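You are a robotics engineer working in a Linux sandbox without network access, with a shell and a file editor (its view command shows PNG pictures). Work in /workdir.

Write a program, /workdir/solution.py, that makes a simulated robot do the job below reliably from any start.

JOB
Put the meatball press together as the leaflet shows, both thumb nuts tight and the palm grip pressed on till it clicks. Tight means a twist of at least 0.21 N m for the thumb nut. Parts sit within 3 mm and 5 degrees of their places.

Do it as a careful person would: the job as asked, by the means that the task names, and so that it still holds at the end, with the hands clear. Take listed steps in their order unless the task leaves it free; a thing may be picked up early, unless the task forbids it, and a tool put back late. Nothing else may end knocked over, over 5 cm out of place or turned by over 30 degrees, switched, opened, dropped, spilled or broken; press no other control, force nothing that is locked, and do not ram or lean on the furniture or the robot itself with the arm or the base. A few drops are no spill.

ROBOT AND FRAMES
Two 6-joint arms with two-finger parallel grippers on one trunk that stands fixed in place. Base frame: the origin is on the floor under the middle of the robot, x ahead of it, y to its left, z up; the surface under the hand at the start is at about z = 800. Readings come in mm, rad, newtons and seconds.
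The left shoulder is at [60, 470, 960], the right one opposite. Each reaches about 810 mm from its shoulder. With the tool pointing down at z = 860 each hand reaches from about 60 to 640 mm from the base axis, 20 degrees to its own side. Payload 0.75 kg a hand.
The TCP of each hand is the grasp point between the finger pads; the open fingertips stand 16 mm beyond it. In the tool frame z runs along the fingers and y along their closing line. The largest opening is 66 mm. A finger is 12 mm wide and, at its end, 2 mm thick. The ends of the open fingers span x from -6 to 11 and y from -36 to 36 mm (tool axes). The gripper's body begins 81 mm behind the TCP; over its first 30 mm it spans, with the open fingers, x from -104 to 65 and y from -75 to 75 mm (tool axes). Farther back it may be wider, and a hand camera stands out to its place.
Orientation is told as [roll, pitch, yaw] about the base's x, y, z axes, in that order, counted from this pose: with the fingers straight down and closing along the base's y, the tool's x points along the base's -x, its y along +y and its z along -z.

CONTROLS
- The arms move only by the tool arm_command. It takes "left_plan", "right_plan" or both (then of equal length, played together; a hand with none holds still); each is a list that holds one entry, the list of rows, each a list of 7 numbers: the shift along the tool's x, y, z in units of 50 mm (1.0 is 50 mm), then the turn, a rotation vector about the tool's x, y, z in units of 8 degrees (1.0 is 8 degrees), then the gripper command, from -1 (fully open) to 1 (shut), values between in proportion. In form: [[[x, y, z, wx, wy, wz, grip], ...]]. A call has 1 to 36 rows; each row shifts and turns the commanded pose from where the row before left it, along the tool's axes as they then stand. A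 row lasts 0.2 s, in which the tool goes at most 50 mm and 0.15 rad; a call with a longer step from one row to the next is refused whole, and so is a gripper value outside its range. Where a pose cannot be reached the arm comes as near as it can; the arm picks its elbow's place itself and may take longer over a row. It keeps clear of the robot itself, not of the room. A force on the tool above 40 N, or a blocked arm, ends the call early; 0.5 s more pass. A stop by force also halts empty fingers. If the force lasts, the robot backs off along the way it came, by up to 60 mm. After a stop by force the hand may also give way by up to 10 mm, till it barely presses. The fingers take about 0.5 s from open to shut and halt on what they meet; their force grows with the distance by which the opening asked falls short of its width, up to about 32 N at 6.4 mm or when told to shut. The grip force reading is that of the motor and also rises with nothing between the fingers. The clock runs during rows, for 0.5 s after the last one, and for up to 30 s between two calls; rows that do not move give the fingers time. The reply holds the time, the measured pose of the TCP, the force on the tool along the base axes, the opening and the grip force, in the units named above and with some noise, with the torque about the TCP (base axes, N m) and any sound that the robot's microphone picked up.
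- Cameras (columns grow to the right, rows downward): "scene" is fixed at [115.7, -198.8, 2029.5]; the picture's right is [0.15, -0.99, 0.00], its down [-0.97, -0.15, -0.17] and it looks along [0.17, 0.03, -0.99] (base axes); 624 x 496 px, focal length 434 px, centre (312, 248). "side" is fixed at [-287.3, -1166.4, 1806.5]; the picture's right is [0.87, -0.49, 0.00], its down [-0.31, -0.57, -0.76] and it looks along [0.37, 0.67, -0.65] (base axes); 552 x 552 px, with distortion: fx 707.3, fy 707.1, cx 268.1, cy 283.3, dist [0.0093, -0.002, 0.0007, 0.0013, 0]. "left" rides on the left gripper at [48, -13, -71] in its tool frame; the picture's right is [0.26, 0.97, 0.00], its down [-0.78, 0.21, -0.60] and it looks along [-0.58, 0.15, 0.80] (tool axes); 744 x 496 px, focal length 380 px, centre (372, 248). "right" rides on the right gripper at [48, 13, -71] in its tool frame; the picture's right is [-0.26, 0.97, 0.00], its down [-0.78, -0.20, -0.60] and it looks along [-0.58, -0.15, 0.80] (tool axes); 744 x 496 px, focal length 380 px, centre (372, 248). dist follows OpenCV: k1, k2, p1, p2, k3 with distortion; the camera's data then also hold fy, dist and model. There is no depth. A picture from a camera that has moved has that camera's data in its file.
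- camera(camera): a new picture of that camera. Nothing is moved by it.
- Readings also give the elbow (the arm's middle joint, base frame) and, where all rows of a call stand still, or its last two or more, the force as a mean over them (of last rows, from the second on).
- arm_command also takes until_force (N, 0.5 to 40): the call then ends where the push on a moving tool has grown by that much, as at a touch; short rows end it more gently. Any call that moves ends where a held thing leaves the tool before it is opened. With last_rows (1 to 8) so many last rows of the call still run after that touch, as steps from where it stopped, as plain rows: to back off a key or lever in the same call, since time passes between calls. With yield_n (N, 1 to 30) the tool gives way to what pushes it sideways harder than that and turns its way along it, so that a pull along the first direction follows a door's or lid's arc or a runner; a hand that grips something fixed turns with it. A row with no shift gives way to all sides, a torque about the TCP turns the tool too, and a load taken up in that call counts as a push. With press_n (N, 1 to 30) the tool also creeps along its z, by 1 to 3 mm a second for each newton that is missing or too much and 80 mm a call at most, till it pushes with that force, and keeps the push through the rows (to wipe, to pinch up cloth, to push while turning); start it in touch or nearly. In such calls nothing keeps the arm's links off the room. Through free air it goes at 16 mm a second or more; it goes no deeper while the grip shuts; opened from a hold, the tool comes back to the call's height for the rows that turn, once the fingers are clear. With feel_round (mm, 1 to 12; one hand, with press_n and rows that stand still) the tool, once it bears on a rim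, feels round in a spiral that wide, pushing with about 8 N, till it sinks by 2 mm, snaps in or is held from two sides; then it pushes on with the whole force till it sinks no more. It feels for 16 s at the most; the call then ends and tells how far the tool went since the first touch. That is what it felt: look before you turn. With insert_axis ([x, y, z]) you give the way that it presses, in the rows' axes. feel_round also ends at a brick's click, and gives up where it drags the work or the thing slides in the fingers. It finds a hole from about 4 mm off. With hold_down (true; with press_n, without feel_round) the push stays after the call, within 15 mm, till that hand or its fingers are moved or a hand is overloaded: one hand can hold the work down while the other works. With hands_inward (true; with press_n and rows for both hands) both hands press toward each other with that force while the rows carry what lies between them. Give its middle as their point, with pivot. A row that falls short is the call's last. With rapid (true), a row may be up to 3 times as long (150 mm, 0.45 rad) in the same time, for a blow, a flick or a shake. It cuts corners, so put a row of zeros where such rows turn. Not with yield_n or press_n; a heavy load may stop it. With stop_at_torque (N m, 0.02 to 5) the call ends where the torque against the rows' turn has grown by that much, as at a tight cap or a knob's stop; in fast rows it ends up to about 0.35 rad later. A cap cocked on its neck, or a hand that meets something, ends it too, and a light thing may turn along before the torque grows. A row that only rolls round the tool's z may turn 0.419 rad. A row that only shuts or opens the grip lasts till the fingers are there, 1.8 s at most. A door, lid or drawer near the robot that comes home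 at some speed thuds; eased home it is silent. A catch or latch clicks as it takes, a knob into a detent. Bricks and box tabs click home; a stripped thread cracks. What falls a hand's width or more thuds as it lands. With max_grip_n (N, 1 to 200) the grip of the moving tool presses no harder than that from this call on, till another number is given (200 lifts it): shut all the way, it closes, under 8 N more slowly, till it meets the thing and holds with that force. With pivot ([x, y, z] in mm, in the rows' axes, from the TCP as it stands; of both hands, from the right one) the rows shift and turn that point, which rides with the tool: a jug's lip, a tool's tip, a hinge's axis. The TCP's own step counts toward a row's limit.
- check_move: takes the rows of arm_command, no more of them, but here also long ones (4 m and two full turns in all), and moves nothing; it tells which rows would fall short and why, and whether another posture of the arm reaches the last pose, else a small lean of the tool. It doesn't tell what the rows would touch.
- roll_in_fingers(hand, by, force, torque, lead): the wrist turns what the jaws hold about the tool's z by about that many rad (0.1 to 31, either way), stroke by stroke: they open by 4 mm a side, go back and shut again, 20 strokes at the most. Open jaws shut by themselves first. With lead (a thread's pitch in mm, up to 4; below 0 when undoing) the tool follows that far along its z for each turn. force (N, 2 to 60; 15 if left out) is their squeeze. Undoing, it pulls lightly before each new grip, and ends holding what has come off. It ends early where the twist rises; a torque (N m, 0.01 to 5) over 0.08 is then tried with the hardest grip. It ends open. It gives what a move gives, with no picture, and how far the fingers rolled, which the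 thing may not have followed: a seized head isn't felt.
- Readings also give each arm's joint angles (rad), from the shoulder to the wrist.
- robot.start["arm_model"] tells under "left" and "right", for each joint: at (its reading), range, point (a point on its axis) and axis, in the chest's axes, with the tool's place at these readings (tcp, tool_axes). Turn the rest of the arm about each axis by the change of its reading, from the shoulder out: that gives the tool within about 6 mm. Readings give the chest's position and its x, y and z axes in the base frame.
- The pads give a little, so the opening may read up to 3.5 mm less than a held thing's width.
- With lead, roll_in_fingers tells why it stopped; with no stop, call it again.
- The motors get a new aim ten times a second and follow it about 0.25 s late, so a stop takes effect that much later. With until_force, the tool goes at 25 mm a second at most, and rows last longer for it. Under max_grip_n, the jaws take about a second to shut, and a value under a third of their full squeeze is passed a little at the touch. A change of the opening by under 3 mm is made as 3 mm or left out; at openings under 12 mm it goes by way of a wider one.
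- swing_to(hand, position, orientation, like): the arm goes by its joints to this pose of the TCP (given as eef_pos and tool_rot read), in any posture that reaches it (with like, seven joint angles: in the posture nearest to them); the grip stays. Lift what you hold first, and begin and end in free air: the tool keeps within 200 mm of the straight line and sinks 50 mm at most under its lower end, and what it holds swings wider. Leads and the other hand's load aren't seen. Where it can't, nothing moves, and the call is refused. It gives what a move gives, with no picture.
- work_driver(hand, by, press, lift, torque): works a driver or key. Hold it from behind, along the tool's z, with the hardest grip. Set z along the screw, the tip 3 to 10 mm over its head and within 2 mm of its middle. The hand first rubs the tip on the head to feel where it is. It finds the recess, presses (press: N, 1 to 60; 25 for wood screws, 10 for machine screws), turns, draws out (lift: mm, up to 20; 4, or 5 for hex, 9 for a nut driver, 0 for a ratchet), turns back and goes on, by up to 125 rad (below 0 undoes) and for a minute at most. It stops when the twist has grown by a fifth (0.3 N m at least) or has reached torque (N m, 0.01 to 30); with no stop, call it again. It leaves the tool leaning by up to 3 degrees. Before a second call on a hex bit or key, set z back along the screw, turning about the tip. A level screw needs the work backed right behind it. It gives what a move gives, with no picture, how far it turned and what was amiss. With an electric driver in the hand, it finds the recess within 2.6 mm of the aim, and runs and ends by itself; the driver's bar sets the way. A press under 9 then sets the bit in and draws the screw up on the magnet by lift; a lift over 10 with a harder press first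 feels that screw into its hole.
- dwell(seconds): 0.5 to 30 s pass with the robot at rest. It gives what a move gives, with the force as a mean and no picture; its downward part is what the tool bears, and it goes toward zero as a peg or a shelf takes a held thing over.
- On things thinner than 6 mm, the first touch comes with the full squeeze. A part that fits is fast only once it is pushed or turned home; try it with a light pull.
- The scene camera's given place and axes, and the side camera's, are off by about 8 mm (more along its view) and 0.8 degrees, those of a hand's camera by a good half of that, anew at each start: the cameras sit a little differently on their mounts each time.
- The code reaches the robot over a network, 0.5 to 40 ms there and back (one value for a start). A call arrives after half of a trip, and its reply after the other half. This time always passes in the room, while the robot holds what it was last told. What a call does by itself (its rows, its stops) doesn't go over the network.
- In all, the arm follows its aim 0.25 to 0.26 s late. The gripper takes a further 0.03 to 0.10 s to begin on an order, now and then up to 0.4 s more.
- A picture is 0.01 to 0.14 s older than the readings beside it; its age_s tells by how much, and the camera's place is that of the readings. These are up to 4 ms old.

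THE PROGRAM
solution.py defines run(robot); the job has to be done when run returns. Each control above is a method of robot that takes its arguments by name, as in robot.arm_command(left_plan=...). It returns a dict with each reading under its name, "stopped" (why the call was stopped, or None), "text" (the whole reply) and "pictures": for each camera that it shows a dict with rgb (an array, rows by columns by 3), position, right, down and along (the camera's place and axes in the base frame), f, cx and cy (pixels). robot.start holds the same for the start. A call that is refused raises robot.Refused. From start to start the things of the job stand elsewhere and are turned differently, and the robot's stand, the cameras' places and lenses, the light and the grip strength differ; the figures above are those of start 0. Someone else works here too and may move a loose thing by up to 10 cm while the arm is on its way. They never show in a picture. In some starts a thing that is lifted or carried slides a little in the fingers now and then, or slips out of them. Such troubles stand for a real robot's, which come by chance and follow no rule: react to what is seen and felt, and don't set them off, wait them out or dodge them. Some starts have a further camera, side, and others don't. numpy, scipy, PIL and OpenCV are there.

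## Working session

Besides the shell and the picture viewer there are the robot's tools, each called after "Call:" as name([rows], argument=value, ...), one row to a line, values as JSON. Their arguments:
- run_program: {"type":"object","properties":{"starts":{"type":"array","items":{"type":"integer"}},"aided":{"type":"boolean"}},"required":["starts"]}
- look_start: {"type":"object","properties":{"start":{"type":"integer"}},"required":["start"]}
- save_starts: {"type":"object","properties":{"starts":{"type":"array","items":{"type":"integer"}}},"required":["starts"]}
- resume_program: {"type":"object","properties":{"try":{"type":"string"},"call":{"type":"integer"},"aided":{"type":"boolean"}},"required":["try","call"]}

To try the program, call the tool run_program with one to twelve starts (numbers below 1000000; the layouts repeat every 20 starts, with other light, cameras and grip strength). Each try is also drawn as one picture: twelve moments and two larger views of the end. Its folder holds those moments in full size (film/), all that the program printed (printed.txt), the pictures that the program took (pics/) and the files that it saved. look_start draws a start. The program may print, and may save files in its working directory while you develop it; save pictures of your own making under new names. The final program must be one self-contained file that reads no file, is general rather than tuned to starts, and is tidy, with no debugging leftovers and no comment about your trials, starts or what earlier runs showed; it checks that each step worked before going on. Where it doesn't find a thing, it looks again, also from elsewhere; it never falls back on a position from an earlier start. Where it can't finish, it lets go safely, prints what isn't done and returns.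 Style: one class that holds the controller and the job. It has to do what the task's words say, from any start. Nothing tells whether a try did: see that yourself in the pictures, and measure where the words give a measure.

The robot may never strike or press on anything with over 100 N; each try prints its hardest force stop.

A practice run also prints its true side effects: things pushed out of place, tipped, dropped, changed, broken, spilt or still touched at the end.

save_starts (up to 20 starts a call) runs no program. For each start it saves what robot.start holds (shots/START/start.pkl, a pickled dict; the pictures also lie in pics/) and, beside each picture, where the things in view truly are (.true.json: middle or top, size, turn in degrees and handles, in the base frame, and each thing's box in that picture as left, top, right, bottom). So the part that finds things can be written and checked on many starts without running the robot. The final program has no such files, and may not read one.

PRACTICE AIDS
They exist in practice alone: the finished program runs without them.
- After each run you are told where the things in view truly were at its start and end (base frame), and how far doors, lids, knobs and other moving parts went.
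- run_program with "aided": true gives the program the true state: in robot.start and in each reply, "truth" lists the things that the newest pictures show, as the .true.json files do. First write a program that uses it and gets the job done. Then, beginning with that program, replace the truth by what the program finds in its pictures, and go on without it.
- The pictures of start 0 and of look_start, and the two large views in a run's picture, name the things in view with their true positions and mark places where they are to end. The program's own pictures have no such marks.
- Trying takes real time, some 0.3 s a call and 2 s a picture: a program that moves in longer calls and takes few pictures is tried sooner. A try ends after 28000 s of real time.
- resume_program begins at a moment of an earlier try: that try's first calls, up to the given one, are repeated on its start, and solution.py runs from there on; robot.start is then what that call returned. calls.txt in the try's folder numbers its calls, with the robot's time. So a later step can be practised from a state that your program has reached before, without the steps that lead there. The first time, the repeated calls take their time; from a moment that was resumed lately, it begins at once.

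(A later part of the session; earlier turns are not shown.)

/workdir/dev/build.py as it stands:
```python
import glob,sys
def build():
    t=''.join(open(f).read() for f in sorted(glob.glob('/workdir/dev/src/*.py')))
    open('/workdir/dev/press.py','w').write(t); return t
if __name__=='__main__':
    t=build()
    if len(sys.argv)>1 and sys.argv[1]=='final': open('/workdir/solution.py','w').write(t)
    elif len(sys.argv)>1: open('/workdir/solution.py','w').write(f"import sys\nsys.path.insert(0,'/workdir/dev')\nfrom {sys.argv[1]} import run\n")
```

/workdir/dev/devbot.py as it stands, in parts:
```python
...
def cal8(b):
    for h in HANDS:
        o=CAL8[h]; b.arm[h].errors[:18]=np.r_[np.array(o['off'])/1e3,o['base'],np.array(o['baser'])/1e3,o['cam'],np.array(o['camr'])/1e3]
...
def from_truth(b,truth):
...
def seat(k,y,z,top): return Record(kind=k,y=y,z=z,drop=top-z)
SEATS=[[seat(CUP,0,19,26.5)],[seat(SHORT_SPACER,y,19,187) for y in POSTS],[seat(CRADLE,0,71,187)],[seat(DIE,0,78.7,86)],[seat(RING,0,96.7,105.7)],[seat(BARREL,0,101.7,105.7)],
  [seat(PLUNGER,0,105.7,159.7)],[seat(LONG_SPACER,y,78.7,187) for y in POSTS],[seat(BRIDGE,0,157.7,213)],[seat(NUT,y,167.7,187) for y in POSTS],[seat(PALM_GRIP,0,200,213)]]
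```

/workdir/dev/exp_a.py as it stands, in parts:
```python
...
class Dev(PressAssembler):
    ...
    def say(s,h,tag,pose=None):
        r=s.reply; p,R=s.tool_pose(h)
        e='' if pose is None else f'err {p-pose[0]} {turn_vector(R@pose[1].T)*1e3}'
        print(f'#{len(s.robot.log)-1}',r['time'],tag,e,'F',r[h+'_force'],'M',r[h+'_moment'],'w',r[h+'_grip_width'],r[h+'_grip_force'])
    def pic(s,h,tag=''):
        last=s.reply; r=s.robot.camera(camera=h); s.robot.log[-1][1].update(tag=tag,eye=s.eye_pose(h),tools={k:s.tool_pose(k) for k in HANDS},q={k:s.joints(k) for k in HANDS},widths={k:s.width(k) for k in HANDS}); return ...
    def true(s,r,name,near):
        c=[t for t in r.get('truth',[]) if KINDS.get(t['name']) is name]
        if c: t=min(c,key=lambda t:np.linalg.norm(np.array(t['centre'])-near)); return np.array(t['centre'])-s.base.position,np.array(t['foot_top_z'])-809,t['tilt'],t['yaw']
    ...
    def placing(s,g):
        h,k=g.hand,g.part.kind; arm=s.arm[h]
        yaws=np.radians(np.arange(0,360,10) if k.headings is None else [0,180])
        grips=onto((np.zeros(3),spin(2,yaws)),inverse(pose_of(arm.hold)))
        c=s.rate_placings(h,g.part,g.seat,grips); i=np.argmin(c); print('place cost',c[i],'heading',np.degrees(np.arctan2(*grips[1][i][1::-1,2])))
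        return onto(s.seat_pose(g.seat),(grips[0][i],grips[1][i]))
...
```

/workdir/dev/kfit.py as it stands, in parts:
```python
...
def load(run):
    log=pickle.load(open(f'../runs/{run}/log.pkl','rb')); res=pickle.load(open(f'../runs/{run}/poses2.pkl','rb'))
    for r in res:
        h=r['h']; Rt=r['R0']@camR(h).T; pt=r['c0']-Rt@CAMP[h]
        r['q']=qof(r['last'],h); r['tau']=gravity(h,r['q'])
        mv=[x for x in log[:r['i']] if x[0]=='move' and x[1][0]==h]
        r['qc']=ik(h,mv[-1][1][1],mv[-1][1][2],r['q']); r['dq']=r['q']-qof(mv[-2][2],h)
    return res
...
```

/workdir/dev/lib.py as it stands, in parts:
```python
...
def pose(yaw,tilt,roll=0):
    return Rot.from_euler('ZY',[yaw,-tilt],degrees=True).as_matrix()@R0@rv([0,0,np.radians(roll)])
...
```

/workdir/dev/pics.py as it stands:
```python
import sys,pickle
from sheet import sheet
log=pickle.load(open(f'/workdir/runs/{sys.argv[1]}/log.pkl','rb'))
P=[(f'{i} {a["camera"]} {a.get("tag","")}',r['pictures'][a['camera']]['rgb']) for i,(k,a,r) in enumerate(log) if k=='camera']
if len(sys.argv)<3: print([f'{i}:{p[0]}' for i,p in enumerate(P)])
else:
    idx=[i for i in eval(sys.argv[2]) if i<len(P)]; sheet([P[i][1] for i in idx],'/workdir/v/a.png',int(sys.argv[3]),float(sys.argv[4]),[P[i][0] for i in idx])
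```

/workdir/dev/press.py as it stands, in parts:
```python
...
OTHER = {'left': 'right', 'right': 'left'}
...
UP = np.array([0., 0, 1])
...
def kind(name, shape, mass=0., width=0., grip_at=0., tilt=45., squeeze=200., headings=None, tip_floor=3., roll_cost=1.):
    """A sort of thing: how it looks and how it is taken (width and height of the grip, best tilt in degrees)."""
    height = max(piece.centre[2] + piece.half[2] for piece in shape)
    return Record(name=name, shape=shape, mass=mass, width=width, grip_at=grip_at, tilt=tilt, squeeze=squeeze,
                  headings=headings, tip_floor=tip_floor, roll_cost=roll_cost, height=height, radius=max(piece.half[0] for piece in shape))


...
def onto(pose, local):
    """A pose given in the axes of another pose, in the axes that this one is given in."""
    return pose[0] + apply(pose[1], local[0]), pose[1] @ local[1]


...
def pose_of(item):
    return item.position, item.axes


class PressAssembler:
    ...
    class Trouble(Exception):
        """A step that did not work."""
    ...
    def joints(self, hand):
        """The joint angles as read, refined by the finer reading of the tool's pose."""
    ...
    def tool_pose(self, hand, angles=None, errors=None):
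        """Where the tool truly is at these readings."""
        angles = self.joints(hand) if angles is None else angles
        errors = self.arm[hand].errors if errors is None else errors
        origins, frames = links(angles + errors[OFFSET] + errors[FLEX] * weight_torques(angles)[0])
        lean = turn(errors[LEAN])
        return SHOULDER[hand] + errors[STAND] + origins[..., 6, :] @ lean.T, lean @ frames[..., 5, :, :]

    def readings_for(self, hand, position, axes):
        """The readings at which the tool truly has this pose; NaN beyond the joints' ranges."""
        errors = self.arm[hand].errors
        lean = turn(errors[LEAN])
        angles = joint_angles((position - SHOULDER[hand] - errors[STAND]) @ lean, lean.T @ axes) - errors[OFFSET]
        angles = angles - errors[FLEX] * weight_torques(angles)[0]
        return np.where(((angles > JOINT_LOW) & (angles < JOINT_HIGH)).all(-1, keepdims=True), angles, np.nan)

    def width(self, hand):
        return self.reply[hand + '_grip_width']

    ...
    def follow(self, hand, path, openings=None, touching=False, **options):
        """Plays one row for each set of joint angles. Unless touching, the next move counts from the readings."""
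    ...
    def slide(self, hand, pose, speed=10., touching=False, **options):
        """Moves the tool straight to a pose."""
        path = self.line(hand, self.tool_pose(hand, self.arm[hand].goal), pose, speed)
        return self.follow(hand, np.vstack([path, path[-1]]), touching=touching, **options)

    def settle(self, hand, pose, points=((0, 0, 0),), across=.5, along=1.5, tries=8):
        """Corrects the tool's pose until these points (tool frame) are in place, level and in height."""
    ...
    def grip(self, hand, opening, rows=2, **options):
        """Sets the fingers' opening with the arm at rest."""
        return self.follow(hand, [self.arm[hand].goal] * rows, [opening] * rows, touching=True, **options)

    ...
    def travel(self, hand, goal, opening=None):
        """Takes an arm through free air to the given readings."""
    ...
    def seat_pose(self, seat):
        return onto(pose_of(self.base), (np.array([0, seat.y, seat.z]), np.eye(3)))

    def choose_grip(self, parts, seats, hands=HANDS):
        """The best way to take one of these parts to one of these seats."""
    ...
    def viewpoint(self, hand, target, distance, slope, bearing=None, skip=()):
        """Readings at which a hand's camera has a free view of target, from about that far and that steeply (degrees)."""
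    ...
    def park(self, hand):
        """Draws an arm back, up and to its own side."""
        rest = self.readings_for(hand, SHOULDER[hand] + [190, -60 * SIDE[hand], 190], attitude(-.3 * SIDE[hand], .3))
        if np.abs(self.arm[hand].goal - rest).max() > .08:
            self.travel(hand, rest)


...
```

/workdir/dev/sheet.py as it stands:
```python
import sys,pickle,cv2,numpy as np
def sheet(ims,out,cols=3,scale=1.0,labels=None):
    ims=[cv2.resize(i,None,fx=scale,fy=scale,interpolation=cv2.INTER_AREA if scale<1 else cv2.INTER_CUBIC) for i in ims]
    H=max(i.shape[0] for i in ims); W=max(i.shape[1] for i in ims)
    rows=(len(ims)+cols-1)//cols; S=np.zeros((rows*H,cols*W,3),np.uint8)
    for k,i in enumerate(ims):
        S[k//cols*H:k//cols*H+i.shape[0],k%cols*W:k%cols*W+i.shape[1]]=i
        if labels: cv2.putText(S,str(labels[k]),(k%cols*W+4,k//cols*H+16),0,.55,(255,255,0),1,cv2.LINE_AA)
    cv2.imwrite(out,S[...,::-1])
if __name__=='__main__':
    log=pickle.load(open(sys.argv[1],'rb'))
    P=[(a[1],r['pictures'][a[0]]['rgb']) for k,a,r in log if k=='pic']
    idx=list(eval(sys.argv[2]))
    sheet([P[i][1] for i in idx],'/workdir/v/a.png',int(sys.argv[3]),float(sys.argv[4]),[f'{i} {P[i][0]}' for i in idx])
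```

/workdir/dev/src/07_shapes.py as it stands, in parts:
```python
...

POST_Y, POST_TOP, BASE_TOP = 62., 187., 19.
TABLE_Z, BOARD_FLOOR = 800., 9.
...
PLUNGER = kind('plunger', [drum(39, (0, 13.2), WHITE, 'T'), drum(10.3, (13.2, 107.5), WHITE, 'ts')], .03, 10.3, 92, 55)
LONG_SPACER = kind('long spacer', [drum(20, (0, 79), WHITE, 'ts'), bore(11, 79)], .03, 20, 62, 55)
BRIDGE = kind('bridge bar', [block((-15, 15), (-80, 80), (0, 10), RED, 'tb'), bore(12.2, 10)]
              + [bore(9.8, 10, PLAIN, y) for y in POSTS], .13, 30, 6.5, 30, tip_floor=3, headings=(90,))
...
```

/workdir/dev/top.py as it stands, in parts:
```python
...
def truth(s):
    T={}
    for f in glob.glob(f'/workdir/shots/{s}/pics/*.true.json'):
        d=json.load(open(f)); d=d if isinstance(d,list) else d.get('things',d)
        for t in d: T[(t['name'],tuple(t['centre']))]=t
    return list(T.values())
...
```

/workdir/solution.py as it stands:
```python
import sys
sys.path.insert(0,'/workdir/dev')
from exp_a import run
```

View /workdir/v/a.png

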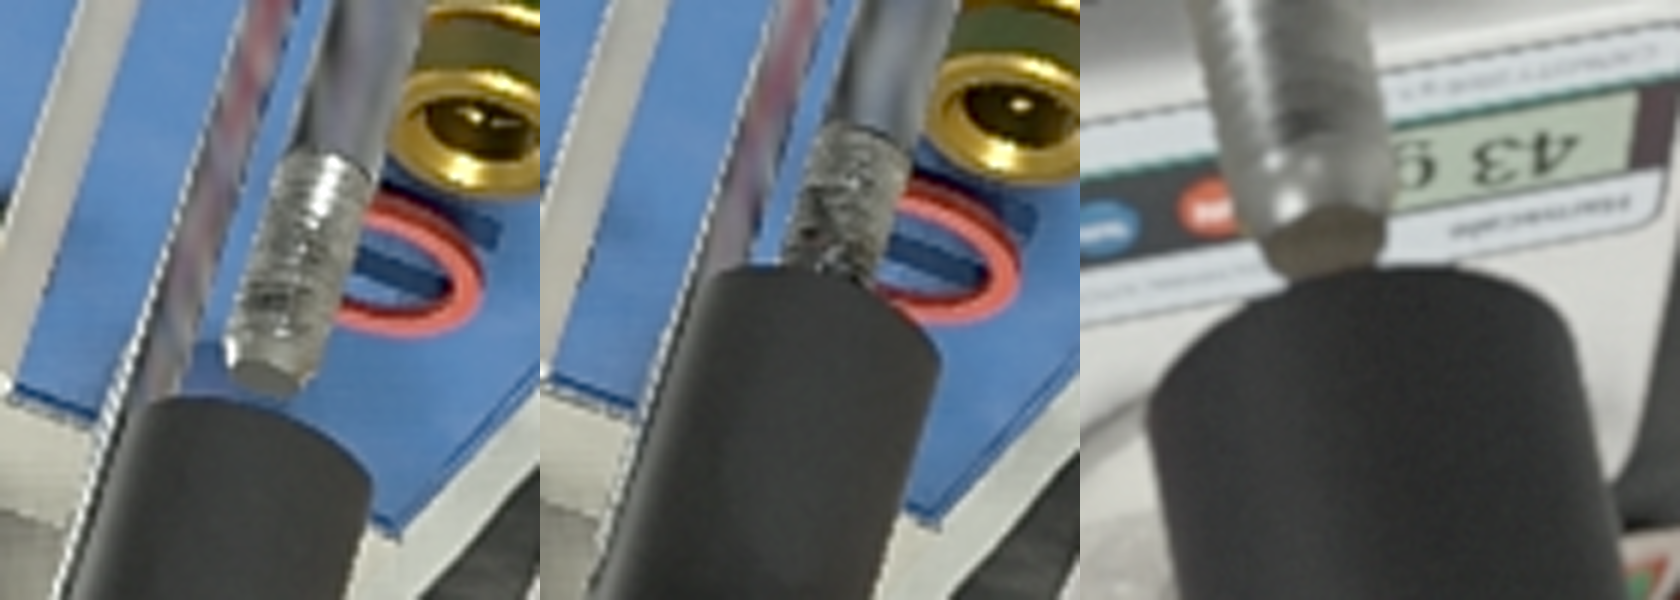

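```bash
cd /workdir/dev; head -70 /workdir/runs/010_start8/calls.txt | cut -c1-150 | head -20; ls /workdir/runs/010_start8; python3 - <<'E'
import pickle
log=pickle.load(open('/workdir/runs/010_start8/log.pkl','rb'))
for i in (9,10,12,53): print(i,log[i][0],{k:v for k,v in log[i][1].items() if 'plan' not in k},log[i][2]['text'][:900]); print(log[i][2].keys())
E
cat kfit.py | head -20; cat top.py | head -8
```

```text
1 2.6 s arm_command
2 6.9 s arm_command
3 14.1 s arm_command
4 15.0 s arm_command
5 15.0 s camera
6 17.2 s arm_command
7 18.1 s arm_command
8 19.1 s arm_command
9 20.0 s arm_command
10 21.9 s arm_command
11 22.0 s camera
12 24.3 s arm_command
13 33.0 s arm_command
14 40.7 s arm_command
15 44.1 s arm_command
16 45.0 s arm_command
17 50.5 s arm_command
18 50.5 s camera
19 50.5 s camera
20 51.5 s arm_command
calls.txt
film
film.png
log.pkl
pics
printed.txt
solution.py
9 arm_command {} time: 20.0
left_eef_pos: [398.5, 358.4, 842.7]
left_tool_rot: [-0.052, -0.708, -2.056]
left_force: [-0.3, -0.4, -4.9]
left_moment: [0.0, -0.13, 0.11]
left_grip_width: 65.9
left_grip_force: 0.0
left_joint angles: [0.005, 0.473, 0.0, 1.852, 0.609, 1.3, -2.386]
left_elbow: [250.1, 469.0, 1200.1]
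right_eef_pos: [247.4, -408.9, 1153.2]
right_tool_rot: [0.002, -0.321, 0.346]
right_force: [1.7, 0.4, 3.1]
right_moment: [0.0, 0.1, 0.0]
right_grip_width: 65.9
right_grip_force: 0.0
right_joint angles: [0.298, -0.686, 0.0, 1.871, 0.017, 1.637, -0.044]
right_elbow: [-77.2, -512.0, 1229.9]
left joints allow a turn about the tool's z of: [0.524, -5.411]
chest position: [0.1, 0.2, 960.0]
chest axes: [[1.0, 0.0, 0.0], [0.0, 1.0, 0.0], [0.0, 0.0, 1.0]]
dict_keys(['stopped', 'text', 'time', 'left_eef_pos', 'left_tool_rot', 'left_force', 'left_moment', 'left_grip_width', 'left_grip_force', 'left_joint angles', 'left_elbow', 'right_eef_pos', 'right_tool_rot', 'right_force', 'right_moment', 'right_grip_width', 'right_grip_force', 'right_joint angles', 'right_elbow', "left joints allow a turn about the tool's z of", 'chest position', 'chest axes', 'truth', 'pictures'])
10 arm_command {'max_grip_n': 200.0} time: 21.9
left_eef_pos: [398.8, 358.5, 843.0]
left_tool_rot: [-0.049, -0.707, -2.061]
left_force: [2.8, 0.8, 0.2]
left_mean force: [2.82, -0.26, -0.63]
left_moment: [-0.11, 0.15, -0.01]
left_grip_width: 52.4
left_grip_force: 30.2
left_joint angles: [0.003, 0.473, 0.0, 1.852, 0.609, 1.3, -2.389]
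left_elbow: [250.1, 469.0, 1200.1]
right_eef_pos: [247.4, -408.9, 1153.2]
right_tool_rot: [0.002, -0.321, 0.346]
right_force: [1.1, 1.3, 2.5]
right_mean force: [1.94, 0.9, 2.14]
right_moment: [0.01, 0.12, -0.01]
right_grip_width: 65.9
right_grip_force: 0.0
right_joint angles: [0.298, -0.686, 0.0, 1.871, 0.017, 1.637, -0.044]
right_elbow: [-78.1, -512.0, 1230.1]
left joints allow a turn about the tool's z of: [0.524, -5.411]
chest position: [0.1, 0.2, 960.0]
chest axes: [[1.0, 0.0, 0.0], [0.0, 1.0, 0.0], [0.0, 0.0, 1.0]]
dict_keys(['stopped', 'text', 'time', 'left_eef_pos', 'left_tool_rot', 'left_force', 'left_mean force', 'left_moment', 'left_grip_width', 'left_grip_force', 'left_joint angles', 'left_elbow', 'right_eef_pos', 'right_tool_rot', 'right_force', 'right_mean force', 'right_moment', 'right_grip_width', 'right_grip_force', 'right_joint angles', 'right_elbow', "left joints allow a turn about the tool's z of", 'chest position', 'chest axes', 'truth', 'pictures'])
12 arm_command {} time: 24.3
left_eef_pos: [398.1, 359.1, 884.8]
left_tool_rot: [-0.058, -0.698, -2.043]
left_force: [-3.8, -0.5, 0.3]
left_moment: [-0.06, -0.16, 0.13]
left_grip_width: 0.0
left_grip_force: 23.6
left_joint angles: [0.005, 0.377, 0.0, 1.833, 0.588, 1.386, -2.309]
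left_elbow: [226.0, 469.0, 1217.0]
right_eef_pos: [247.3, -409.0, 1153.1]
right_tool_rot: [0.002, -0.321, 0.346]
right_force: [1.8, 0.2, 2.1]
right_moment: [0.02, 0.04, 0.0]
right_grip_width: 65.9
right_grip_force: 0.3
right_joint angles: [0.298, -0.686, 0.0, 1.871, 0.017, 1.637, -0.044]
right_elbow: [-78.1, -512.0, 1230.1]
left joints allow a turn about the tool's z of: [0.698, -5.236]
chest position: [0.1, 0.2, 960.0]
chest axes: [[1.0, 0.0, 0.0], [0.0, 1.0, 0.0], [0.0, 0.0, 1.0]]
stopped in row 7 (left hand): the held thing left the tool; the commanded pose is now the measured one
dict_keys(['stopped', 'text', 'time', 'left_eef_pos', 'left_tool_rot', 'left_force', 'left_moment', 'left_grip_width', 'left_grip_force', 'left_joint angles', 'left_elbow', 'right_eef_pos', 'right_tool_rot', 'right_force', 'right_moment', 'right_grip_width', 'right_grip_force', 'right_joint angles', 'right_elbow', "left joints allow a turn about the tool's z of", 'chest position', 'chest axes', 'stopped in row 7 (left hand)', 'truth', 'pictures'])
53 arm_command {} time: 110.3
left_eef_pos: [342.2, 160.2, 1059.2]
left_tool_rot: [-0.199, -0.747, -1.417]
left_force: [-2.8, 2.2, 0.7]
left_moment: [0.13, 0.1, -0.11]
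left_grip_width: 62.9
left_grip_force: 0.1
left_joint angles: [0.52, -0.023, 0.0, 1.791, 0.777, 1.164, -1.22]
left_elbow: [106.0, 444.0, 1261.0]
right_eef_pos: [340.7, 75.9, 1038.4]
right_tool_rot: [-0.009, -0.879, 0.229]
right_force: [0.3, 13.1, 8.6]
right_moment: [-0.32, 0.22, -0.13]
right_grip_width: 18.6
right_grip_force: 30.2
right_joint angles: [1.321, 0.651, 0.0, 0.908, -0.819, 1.225, 1.243]
right_elbow: [116.9, -248.0, 1162.1]
right joints allow a turn about the tool's z of: [1.745, -4.189]
chest position: [-0.0, 0.1, 960.0]
chest axes: [[1.0, 0.0, 0.0001], [0.0, 1.0, 0.0001], [-0.0001, -0.0001, 1.0]]
dict_keys(['stopped', 'text', 'time', 'left_eef_pos', 'left_tool_rot', 'left_force', 'left_moment', 'left_grip_width', 'left_grip_force', 'left_joint angles', 'left_elbow', 'right_eef_pos', 'right_tool_rot', 'right_force', 'right_moment', 'right_grip_width', 'right_grip_force', 'right_joint angles', 'right_elbow', "right joints allow a turn about the tool's z of", 'chest position', 'chest axes', 'truth', 'pictures'])
from lib import *
import sys
from scipy.optimize import least_squares
np.set_printoptions(precision=2,suppress=True,linewidth=220,floatmode='fixed',sign=' ')
CAMP={'left':np.array([48,-12.7,-71.3]),'right':np.array([48,12.7,-71.1])}
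def camR(h):
    s=1 if h=='left' else -1
    return Rot.from_matrix(np.array([[.256*s,.9667,0],[-.776,.205*s,-.5965],[-.5765,.1528*s,.8027]]).T).as_matrix()
MASS=[0,.7926,.3222,.4148,.1154,.4216+.1726]
COM=np.array([[0,0,0],[20.7,0,226.5],[0,0,105.7],[0,6.8,51.3],[-10.5,0,46.7],[-24,0,4.]])
def gravity(h,a):
    p,R,P,A,Rs=fk(h,a,True); t=np.zeros(6)
    for k in range(6):
        c=P[k]+Rs[k]@COM[k]
        t[:k+1]+=(np.cross(c-P[:k+1],[0,0,-9.81*MASS[k]])*A[:k+1]).sum(1)/1000
    return t
def load(run):
    log=pickle.load(open(f'../runs/{run}/log.pkl','rb')); res=pickle.load(open(f'../runs/{run}/poses2.pkl','rb'))
    for r in res:
        h=r['h']; Rt=r['R0']@camR(h).T; pt=r['c0']-Rt@CAMP[h]
import pickle,json,glob,cv2,numpy as np,sys
from sheet import sheet
def truth(s):
    T={}
    for f in glob.glob(f'/workdir/shots/{s}/pics/*.true.json'):
        d=json.load(open(f)); d=d if isinstance(d,list) else d.get('things',d)
        for t in d: T[(t['name'],tuple(t['centre']))]=t
    return list(T.values())
```

```bash
cd /workdir/dev; cat >> devbot.py <<'E'
import io,os,press
def _kinds(): return {k:v for k,v in vars(press).items() if isinstance(v,Record) and hasattr(v,'shape') and hasattr(v,'mass')}
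class _P(pickle.Pickler):
    def persistent_id(s,o):
        if isinstance(o,Record) and hasattr(o,'mass'):
            for k,v in _kinds().items():
                if v is o: return k
class _U(pickle.Unpickler):
    def persistent_load(s,k): return _kinds()[k]
def checkpoint(b,tag='',**extra):
    n=getattr(b,'call0',0)+len(b.robot.log)-1
    with open(f'state_{n}.pkl','wb') as f: _P(f).dump(({k:v for k,v in b.__dict__.items() if k not in('robot','reply')},extra))
    print(f'[checkpoint {n} {tag}]')
def restore(cls,robot,run,n):
    d,extra=_U(open(f'/workdir/runs/{run}/state_{n}.pkl','rb')).load()
    b=cls.__new__(cls); b.__dict__.update(d); b.robot=robot; b.reply=robot.start; b.call0=n
    return b,Record(**extra)
E
cat > exp_b.py <<'E'
from exp_a import *
class Dev2(Dev):
    def take(s,g):
        for n in range(3):
            Dev.take(s,g)
            if s.width(g.hand)>3: return
            print('LOST'); a=s.arm[g.hand]; a.held=a.hold=None; s.grip(g.hand,66,3)
            p,R=s.tool_pose(g.hand); s.slide(g.hand,(p-45*R[:,2]+3*UP,R),8)
            r=s.pic(g.hand,'lost'); t=s.true(r,g.part.kind,g.part.position); print(t); g.part.position[:2]=t[0][:2]+s.base.position[:2]
        raise s.Trouble('lost')
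    def hover(s,g,hover=8):
        h,k=g.hand,g.part.kind; arm=s.arm[h]; o=OTHER[h]
        g.pose=pose=s.placing(g); at=lambda z:(pose[0]+z*UP,pose[1])
        s.travel(h,s.readings_for(h,*at(g.seat.drop+14)))
        tgt=s.seat_pose(g.seat)[0]+UP*(g.seat.drop+10); q=s.viewpoint(o,tgt,190,25,skip=[s.base])
        if q is not None: s.travel(o,q)
        foot=[arm.hold.position]; s.settle(h,at(g.seat.drop+hover),foot,.7); s.say(h,'hover',at(g.seat.drop+hover))
        r=s.pic(o,'watch '+k.name); print('  true',s.true(r,k,tgt))
        s.pic(h,'hover '+k.name)
    def wiggle(s,g,z0,z1,radius,n):
        h=g.hand; t=np.arange(1,n+1); a=t*2*np.pi/7; rad=radius*np.minimum(1,np.minimum(t/4,(n-t)/3))
        P=g.pose[0]+np.c_[rad*np.cos(a),rad*np.sin(a),z0+(z1-z0)*np.minimum(t/(n-3),1)]
        s.follow(h,s.readings_for(h,P,np.broadcast_to(g.pose[1],(n,3,3))),touching=True)
        s.say(h,f'wiggled {radius} to {z1:.0f}',(g.pose[0]+z1*UP,g.pose[1])); return s.tool_pose(h)[0][2]-g.pose[0][2]
    def lower(s,g):
        h,k=g.hand,g.part.kind; pose=g.pose; at=lambda z:(pose[0]+z*UP,pose[1])
        z0=g.seat.drop+5; z=max(g.seat.drop-14,-5)
        for radius in (1.2,2.5,4):
            now=s.wiggle(g,z0,z,radius,22); z0=z
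            if now<max(g.seat.drop-7,1.5): break
        else: s.pic(OTHER[h],'blocked'); print('BLOCKED'); 
        if z>-5: s.slide(h,at(-5),8,touching=True); s.say(h,'down',pose)
    def release(s,g):
        h,k=g.hand,g.part.kind; arm=s.arm[h]; o=OTHER[h]
        print('foot at',onto(s.tool_pose(h),pose_of(arm.hold))[0]-s.base.position)
        arm.goal=s.joints(h) if 0 else arm.goal
        p,R=s.tool_pose(h); s.slide(h,(p+.5*UP,R),touching=True)
        s.grip(h,min(k.width+9,66),3); arm.held=arm.hold=None; s.say(h,'open',g.pose)
        g.part.position,g.part.axes=s.seat_pose(g.seat); g.part.fitted=True
        p,R=s.tool_pose(h); s.slide(h,(p-45*R[:,2]+3*UP,R),8)
        r=s.pic(o,'done '+k.name); print('  true',s.true(r,k,g.part.position),[(t['centre'],t['yaw']) for t in r['truth'] if t['name']=='press base'])
    def step(s,seats):
        seats=list(seats)
        while seats:
            checkpoint(s,seats[0].kind.name)
            g=s.choose_grip([t for t in s.things if t.kind is seats[0].kind and not t.fitted],seats)
            print('==',g.part.kind.name,g.hand,g.style,g.seat.y,round(g.cost,1))
            s.take(g); s.hover(g); checkpoint(s,'hover',g=g); s.lower(g); s.release(g); seats=[x for x in seats if x is not g.seat]
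@guarded
def run(robot):
    b=Dev2(robot); cal8(b); from_truth(b,truth(8))
    b.park('left'); b.park('right')
    for seats in SEATS[:3]: b.step(seats)
    checkpoint(b,'end')
E
python3 build.py exp_b
```

```text
(no output)
```

Call:
run_program(starts=[8], aided=true)

```text
start 8: the program ran to its end; ended at 237 s after 104 calls; force stops 0; side effects: none; picture: runs/011_start8/film.png
truly, at the start (base frame, mm): catch cup middle [398.0, 358.0, 827.0], turned -90.0 degrees; cradle plate middle [410.0, 217.0, 824.0], turned -90.0 degrees; brass die middle [398.0, -138.0, 822.0], turned -90.0 degrees; seal ring middle [398.0, -223.0, 819.0], turned -90.0 degrees; press barrel middle [380.0, -330.0, 838.0], turned -73.0 degrees; press plunger middle [326.0, -131.0, 863.0], turned -149.0 degrees; bridge bar middle [334.0, 217.0, 822.0], turned -90.0 degrees; short spacer middle [267.0, -10.0, 835.0], turned -118.0 degrees; long spacer middle [258.0, 179.0, 848.0], turned -22.0 degrees; short spacer middle [292.0, 368.0, 835.0], turned 88.0 degrees; long spacer middle [267.0, 131.0, 848.0], turned 136.0 degrees; thumb nut middle [318.0, -285.0, 816.0], turned -173.0 degrees; thumb nut middle [465.0, -222.0, 810.0], turned 168.0 degrees; palm grip middle [264.0, -267.0, 825.0], turned 174.0 degrees; press base middle [348.0, 12.0, 902.0], turned -90.0 degrees; draining board middle [348.0, 12.0, 812.0], turned -90.0 degrees
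truly, at the end (base frame, mm): catch cup middle [349.0, 11.0, 847.0], turned 26.0 degrees; cradle plate middle [347.0, 11.0, 888.0], turned -90.0 degrees; brass die middle [398.0, -138.0, 822.0], turned -90.0 degrees; seal ring middle [398.0, -223.0, 819.0], turned -90.0 degrees; press barrel middle [380.0, -330.0, 838.0], turned -73.0 degrees; press plunger middle [326.0, -131.0, 863.0], turned -149.0 degrees; bridge bar middle [334.0, 217.0, 822.0], turned -90.0 degrees; short spacer middle [348.0, 73.0, 855.0], turned -90.0 degrees; long spacer middle [258.0, 179.0, 848.0], turned -22.0 degrees; short spacer middle [348.0, -51.0, 855.0], turned -153.0 degrees; long spacer middle [267.0, 131.0, 848.0], turned 136.0 degrees; thumb nut middle [318.0, -285.0, 816.0], turned -173.0 degrees; thumb nut middle [465.0, -222.0, 810.0], turned 168.0 degrees; palm grip middle [264.0, -267.0, 825.0], turned 174.0 degrees; press base middle [348.0, 12.0, 902.0], turned -90.0 degrees; draining board middle [348.0, 12.0, 812.0], turned -90.0 degrees
 [-6.04 -8.45  1.10] F [0.4, 0.0, -0.1] M [0.15, 0.18, 0.09] w 28.6 0.0
  true (array([  0.00,  61.00,  46.00]), array([ 20.00,  72.00]), 0, -90.0) [([348.0, 12.0, 902.0], -90.0)]
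[checkpoint 59 short spacer]
== short spacer left [-120.00   55.00    0.00] -62.0 4.4
#64 144.4 at grasp err [ 0.58  0.57  0.73] [ 1.17  5.52  1.74] F [1.5, 2.2, 3.8] M [-0.13, 0.19, -0.18] w 34.0 0.0
#65 146.4 closed err [-0.25  0.34  0.12] [ 2.03  5.73  4.24] F [4.8, 2.0, 2.7] M [-0.03, 0.15, -0.19] w 17.8 30.5
#67 148.3 lifted  F [-0.2, -0.1, -6.1] M [0.14, -0.23, 0.13] w 17.8 29.8
place cost 2.5202365203157804 heading 0.003817960576955735
#73 174.3 hover err [ 0.04 -0.31  0.32] [ 7.55  3.15 -2.28] F [1.3, -1.7, -5.8] M [-0.19, -0.13, -0.25] w 17.8 30.0
  true (array([  1.00, -62.00, 221.00]), array([ 195.00,  247.00]), 1, -153.0)
[checkpoint 75 hover]
#76 179.3 wiggled 1.2 to 154 err [ 0.16  0.29  4.04] [-9.97 -2.06 -3.83] F [3.0, -15.6, 0.8] M [-0.03, 0.06, -0.03] w 17.8 30.1
#77 184.0 down err [-0.03 -0.38  2.28] [-12.78  -0.55  -1.03] F [-0.4, -0.8, 3.3] M [0.15, 0.03, 0.25] w 17.8 30.3
foot at [ -0.00 -62.95  21.29]
#79 186.1 open err [-0.17 -0.31  3.82] [-17.29   0.39   0.78] F [3.5, -15.1, -4.1] M [0.14, 0.0, 0.12] w 28.9 0.1
  true (array([  0.00, -63.00,  46.00]), array([ 20.00,  72.00]), 0, -153.0) [([348.0, 12.0, 902.0], -90.0)]
[checkpoint 81 cradle plate]
== cradle plate left [  0.00  40.00   0.00] 0 3.8
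#89 207.0 at grasp err [-0.16 -0.65  0.58] [-2.66  0.19  2.19] F [-2.5, 3.7, 3.4] M [-0.31, 0.04, -0.25] w 65.9 0.0
#90 208.9 closed err [ 1.28 -0.21  0.49] [ 0.01 -4.14  5.28] F [-1.2, 0.9, 4.5] M [-0.2, 0.08, 0.04] w 55.6 29.6
#92 210.9 lifted  F [1.5, 0.1, -8.3] M [-0.18, 0.02, -0.2] w 55.6 30.3
place cost 1.7511601310532101 heading 0.30279814117482956
#96 224.6 hover err [-0.03  0.18  0.63] [-1.56  2.91  1.68] F [0.6, 0.5, 0.4] M [-0.29, 0.06, -0.15] w 55.6 29.6
  true (array([   2.00,    0.00,  203.00]), array([ 195.00,  211.00]), 0, -90.0)
[checkpoint 98 hover]
#99 229.6 wiggled 1.2 to 102 err [-1.97  0.05 -1.27] [ 4.25  0.48 -1.37] F [4.6, -11.7, -1.3] M [0.09, 0.12, 0.11] w 55.6 30.1
#100 233.1 down err [-2.32 -1.36  0.67] [ 1.05 -9.11 -5.34] F [-2.1, 3.3, 10.4] M [0.04, 0.15, 0.14] w 55.6 29.5
foot at [-2.08 -1.34 71.68]
#102 235.2 open err [-5.04 -2.67  2.17] [ 4.66 -9.20 -9.92] F [1.8, -4.7, -3.5] M [0.04, 0.06, 0.08] w 63.5 0.1
  true (array([-1.00, -1.00, 79.00]), array([ 72.00,  87.00]), 0, -90.0) [([348.0, 12.0, 902.0], -90.0)]
[checkpoint 104 end]
```

```bash
cd /workdir/dev; head -42 ../runs/011_start8/printed.txt; python3 pics.py 011_start8; python3 pics.py 011_start8 '[0,1,2,3,4,-5,-4,-3,-2,-1,-6,-7]' 3 0.75
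```

```text
[checkpoint 2 catch cup]
== catch cup left [-120.00   40.00    0.00] 0 3.8
#8 19.1 at grasp err [-0.67 -0.69 -0.80] [-0.96  3.01 -3.32] F [3.8, -0.3, -5.9] M [0.04, -0.19, 0.17] w 65.9 0.1
#9 21.1 closed err [-1.18  1.26 -0.07] [ 2.10  3.87 -6.40] F [4.6, 0.0, 0.1] M [-0.09, 0.09, 0.0] w 52.4 30.0
#11 23.0 lifted  F [1.2, 0.3, -5.1] M [0.02, -0.27, 0.17] w 52.4 30.6
place cost 2.2517505158668953 heading -0.667365394115304
#22 52.4 hover err [-0.06 -0.18  0.21] [ 1.57 -0.54 -4.46] F [0.0, 0.7, 0.1] M [0.08, -0.1, 0.0] w 52.1 28.5
  true (array([-2.00,  0.00, 52.00]), array([ 32.00,  72.00]), 3, 27.0)
[checkpoint 24 hover]
#25 57.4 wiggled 1.2 to -5 err [ 1.06 -1.44  6.51] [-6.80 -9.56  2.09] F [1.0, -5.9, 2.8] M [0.35, 0.1, 0.16] w 52.1 28.3
#26 62.4 wiggled 2.5 to -5 err [ 2.13 -1.30  6.09] [-6.78 -9.84 -2.45] F [4.2, -11.7, 0.7] M [0.28, 0.03, 0.22] w 51.8 28.9
foot at [ 2.44 -1.52 20.11]
#28 64.6 open err [ 2.69 -1.04  1.65] [ -4.35 -10.58  -3.67] F [0.3, -0.4, -4.7] M [-0.21, -0.04, -0.2] w 62.9 0.1
  true (array([ 1.00, -1.00, 38.00]), array([ 20.00,  56.00]), 0, 26.0) [([348.0, 12.0, 902.0], -90.0)]
[checkpoint 30 short spacer]
== short spacer right [-20.00  50.00   0.00] 62.0 4.4
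#39 95.2 at grasp err [ 0.24 -0.26 -0.71] [ 4.51  1.64  1.42] F [-0.1, 1.9, 3.5] M [-0.12, 0.03, -0.22] w 34.0 0.1
#40 97.1 closed err [ 0.86 -1.02 -1.53] [-2.83 -3.90  0.78] F [-0.7, -8.5, 3.9] M [0.2, 0.16, 0.07] w 18.6 30.0
#42 99.1 lifted  F [0.6, 1.6, -5.0] M [0.13, -0.06, 0.18] w 18.6 30.3
place cost 2.318975628837619 heading 9.981025355671147
#51 114.9 hover err [-0.19 -0.25  0.92] [ 0.03 -1.74  0.27] F [-0.6, -5.8, -1.0] M [0.1, -0.07, 0.17] w 18.6 29.9
  true (array([   1.00,   62.00,  222.00]), array([ 196.00,  248.00]), 0, -89.0)
[checkpoint 53 hover]
#54 119.9 wiggled 1.2 to 154 err [-1.49 -0.57 -3.98] [-11.20   4.76  -5.01] F [-1.0, -2.6, -1.3] M [0.15, -0.03, 0.16] w 18.6 30.5
#55 124.6 down err [-1.27  0.16  1.29] [-0.56 -6.54  4.01] F [-0.6, -8.2, 7.5] M [0.08, -0.07, 0.19] w 18.6 29.8
foot at [-0.99 62.14 20.29]
#57 127.7 open err [-1.00 -1.00  1.81] [-6.04 -8.45  1.10] F [0.4, 0.0, -0.1] M [0.15, 0.18, 0.09] w 28.6 0.0
  true (array([  0.00,  61.00,  46.00]), array([ 20.00,  72.00]), 0, -90.0) [([348.0, 12.0, 902.0], -90.0)]
[checkpoint 59 short spacer]
== short spacer left [-120.00   55.00    0.00] -62.0 4.4
#64 144.4 at grasp err [ 0.58  0.57  0.73] [ 1.17  5.52  1.74] F [1.5, 2.2, 3.8] M [-0.13, 0.19, -0.18] w 34.0 0.0
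#65 146.4 closed err [-0.25  0.34  0.12] [ 2.03  5.73  4.24] F [4.8, 2.0, 2.7] M [-0.03, 0.15, -0.19] w 17.8 30.5
#67 148.3 lifted  F [-0.2, -0.1, -6.1] M [0.14, -0.23, 0.13] w 17.8 29.8
place cost 2.5202365203157804 heading 0.003817960576955735
#73 174.3 hover err [ 0.04 -0.31  0.32] [ 7.55  3.15 -2.28] F [1.3, -1.7, -5.8] M [-0.19, -0.13, -0.25] w 17.8 30.0
  true (array([  1.00, -62.00, 221.00]), array([ 195.00,  247.00]), 1, -153.0)
[checkpoint 75 hover]
#76 179.3 wiggled 1.2 to 154 err [ 0.16  0.29  4.04] [-9.97 -2.06 -3.83] F [3.0, -15.6, 0.8] M [-0.03, 0.06, -0.03] w 17.8 30.1
#77 184.0 down err [-0.03 -0.38  2.28] [-12.78  -0.55  -1.03] F [-0.4, -0.8, 3.3] M [0.15, 0.03, 0.25] w 17.8 30.3
foot at [ -0.00 -62.95  21.29]
#79 186.1 open err [-0.17 -0.31  3.82] [-17.29   0.39   0.78] F [3.5, -15.1, -4.1] M [0.14, 0.0, 0.12] w 28.9 0.1
  true (array([  0.00, -63.00,  46.00]), array([ 20.00,  72.00]), 0, -153.0) [([348.0, 12.0, 902.0], -90.0)]
['0:5 left pre catch cup', '1:10 left held catch cup', '2:23 right watch catch cup', '3:24 left hover catch cup', '4:30 right done catch cup', '5:37 right pre short spacer', '6:41 right held short spacer', '7:52 left watch short spacer', '8:53 right hover short spacer', '9:59 left done short spacer', '10:63 left pre short spacer', '11:66 left held short spacer', '12:74 right watch short spacer', '13:75 left hover short spacer', '14:81 right done short spacer', '15:86 left pre cradle plate', '16:91 left held cradle plate', '17:97 right watch cradle plate', '18:98 left hover cradle plate', '19:104 right done cradle plate']
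```

View /workdir/v/a.png

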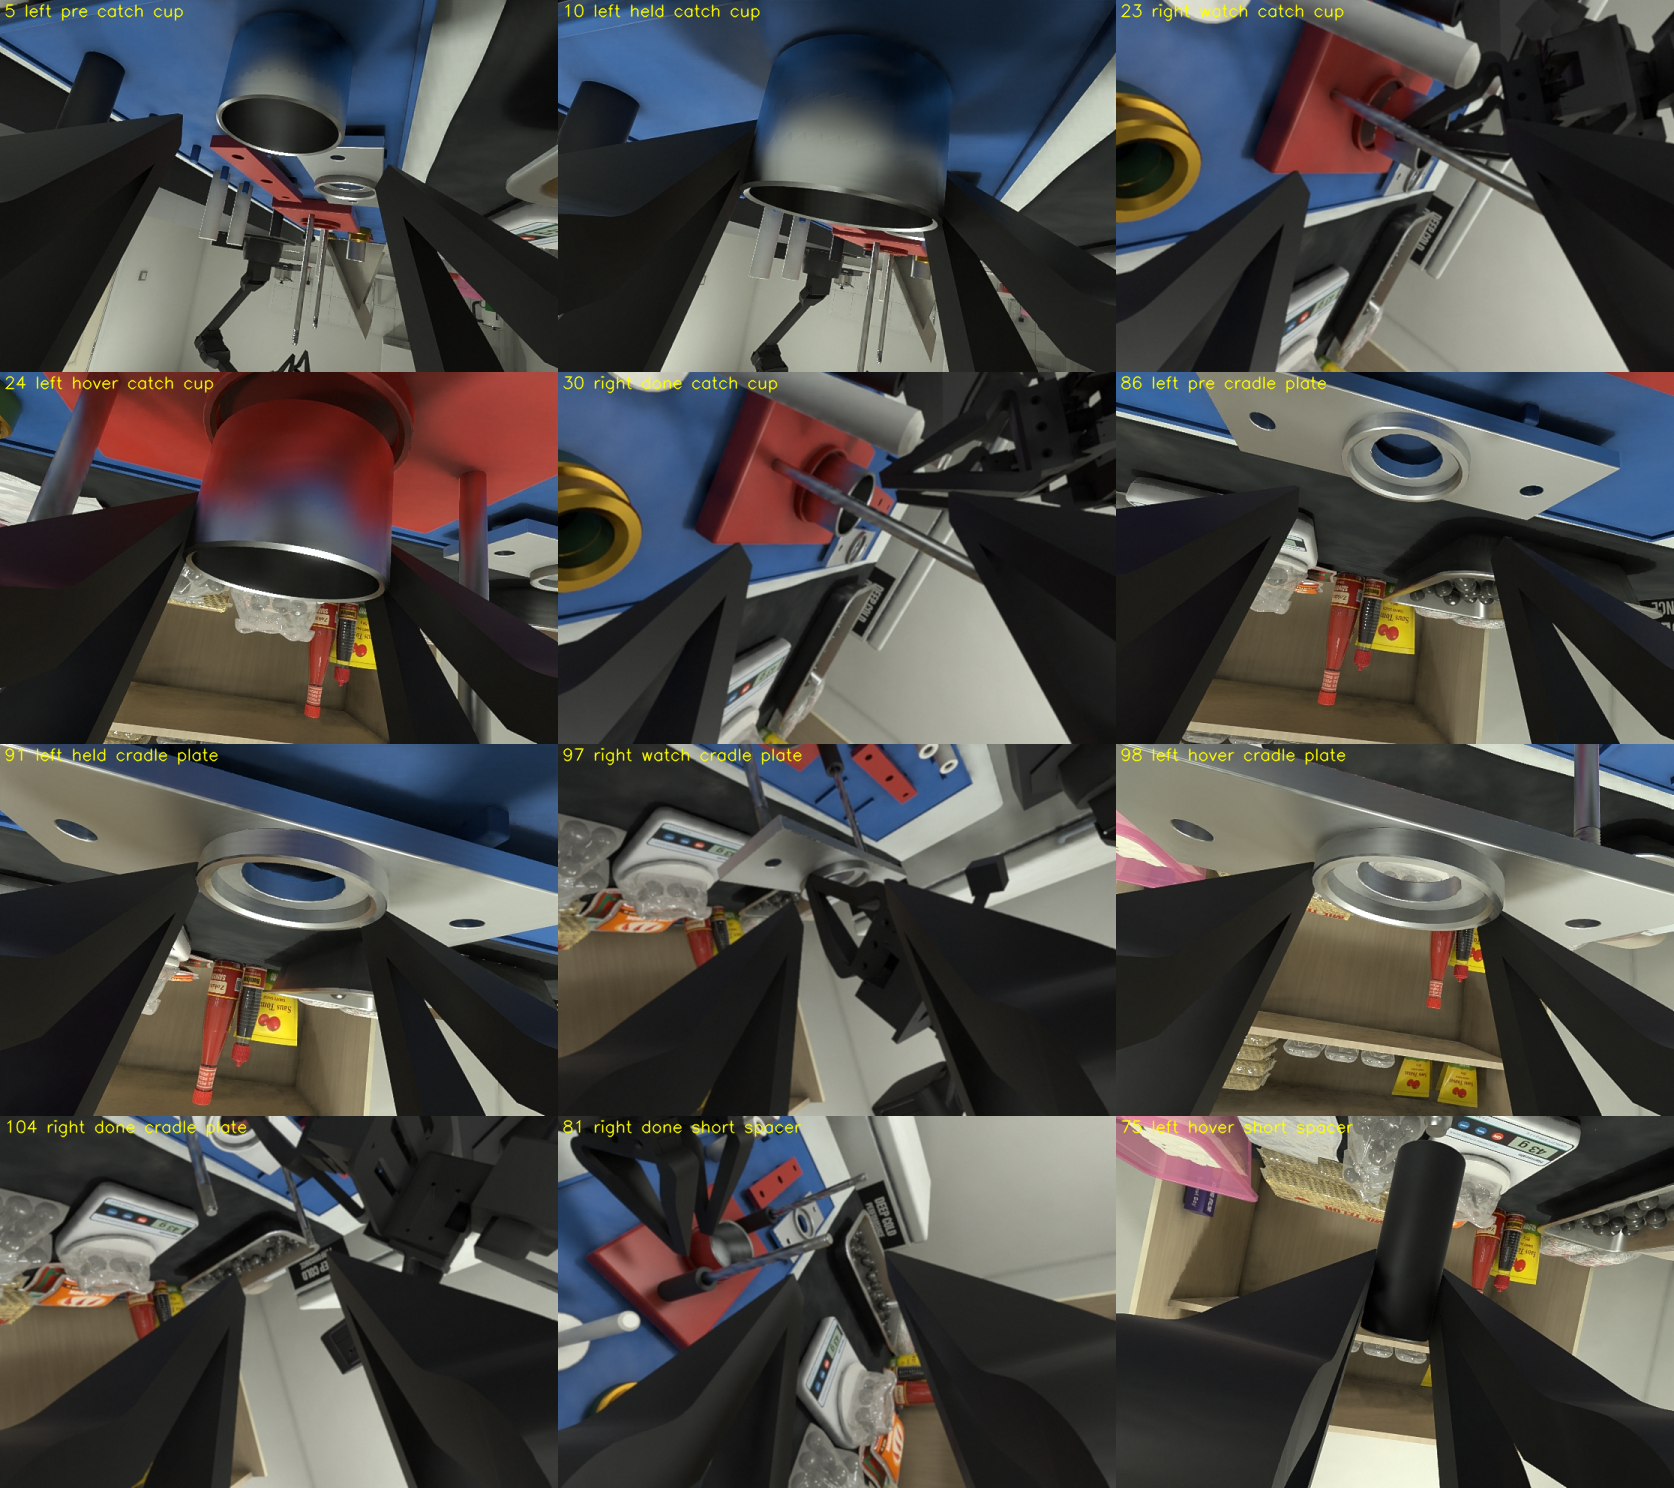

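```bash
cd /workdir/dev; sed -i 's/POST_Y, POST_TOP, BASE_TOP = 62., 187., 19./POST_Y, POST_TOP, BASE_TOP = 62., 187., 20./' src/07_shapes.py
cat > exp_c.py <<'E'
from exp_b import *
@guarded
def run(robot):
    b,_=restore(Dev2,robot,'011_start8',104)
    b.park('left')
    for t in b.things:
        if t.fitted or t.kind in (LONG_SPACER,): continue
        h='left' if t.position[1]>0 else 'right'
        for slope in (5,35,80):
            tg=t.position+UP*t.kind.height/2
            q=b.viewpoint(h,tg,100 if t.kind not in (PLUNGER,BRIDGE) else 130,slope,skip=[t])
            if q is None: print('none',t.kind.name,slope); continue
            try: b.travel(h,q)
            except b.Trouble as e: print(e); continue
            b.pic(h,t.kind.name); b.robot.log[-1][1]['at']=t.position
E
python3 build.py exp_c
```

```text
(no output)
```

Call:
resume_program(try="011_start8", call=104, aided=true)

```text
start 8: the program ran to its end; ended at 349 s after 43 calls; force stops 0; side effects: none; picture: runs/012_start8/film.png
truly, at the start (base frame, mm): catch cup middle [398.0, 358.0, 827.0], turned -90.0 degrees; cradle plate middle [410.0, 217.0, 824.0], turned -90.0 degrees; brass die middle [398.0, -138.0, 822.0], turned -90.0 degrees; seal ring middle [398.0, -223.0, 819.0], turned -90.0 degrees; press barrel middle [380.0, -330.0, 838.0], turned -73.0 degrees; press plunger middle [326.0, -131.0, 863.0], turned -149.0 degrees; bridge bar middle [334.0, 217.0, 822.0], turned -90.0 degrees; short spacer middle [267.0, -10.0, 835.0], turned -118.0 degrees; long spacer middle [258.0, 179.0, 848.0], turned -22.0 degrees; short spacer middle [292.0, 368.0, 835.0], turned 88.0 degrees; long spacer middle [267.0, 131.0, 848.0], turned 136.0 degrees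; thumb nut middle [318.0, -285.0, 816.0], turned -173.0 degrees; thumb nut middle [465.0, -222.0, 810.0], turned 168.0 degrees; palm grip middle [264.0, -267.0, 825.0], turned 174.0 degrees; press base middle [348.0, 12.0, 902.0], turned -90.0 degrees; draining board middle [348.0, 12.0, 812.0], turned -90.0 degrees
truly, at the end (base frame, mm): catch cup middle [349.0, 11.0, 847.0], turned 26.0 degrees; cradle plate middle [347.0, 11.0, 888.0], turned -90.0 degrees; brass die middle [398.0, -138.0, 822.0], turned -90.0 degrees; seal ring middle [398.0, -223.0, 819.0], turned -90.0 degrees; press barrel middle [380.0, -330.0, 838.0], turned -73.0 degrees; press plunger middle [326.0, -131.0, 863.0], turned -149.0 degrees; bridge bar middle [334.0, 217.0, 822.0], turned -90.0 degrees; short spacer middle [348.0, 73.0, 855.0], turned -90.0 degrees; long spacer middle [258.0, 179.0, 848.0], turned -22.0 degrees; short spacer middle [348.0, -51.0, 855.0], turned -153.0 degrees; long spacer middle [267.0, 131.0, 848.0], turned 136.0 degrees; thumb nut middle [349.0, -209.0, 816.0], turned -178.0 degrees; thumb nut middle [465.0, -222.0, 810.0], turned 168.0 degrees; palm grip middle [264.0, -267.0, 825.0], turned 174.0 degrees; press base middle [348.0, 12.0, 902.0], turned -90.0 degrees; draining board middle [348.0, 12.0, 812.0], turned -90.0 degrees
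none barrel 5
none barrel 80
none thumb nut 5
none thumb nut 5
```

```bash
cd /workdir/dev; python3 pics.py 012_start8; python3 pics.py 012_start8 'range(0,20)' 4 0.62
```

```text
['0:3 right brass die', '1:5 right brass die', '2:7 right brass die', '3:10 right seal ring', '4:12 right seal ring', '5:15 right seal ring', '6:17 right barrel', '7:19 right plunger', '8:21 right plunger', '9:23 right plunger', '10:25 left bridge bar', '11:27 left bridge bar', '12:29 left bridge bar', '13:31 right thumb nut', '14:33 right thumb nut', '15:35 right thumb nut', '16:37 right thumb nut', '17:39 right palm grip', '18:41 right palm grip', '19:43 right palm grip']
```

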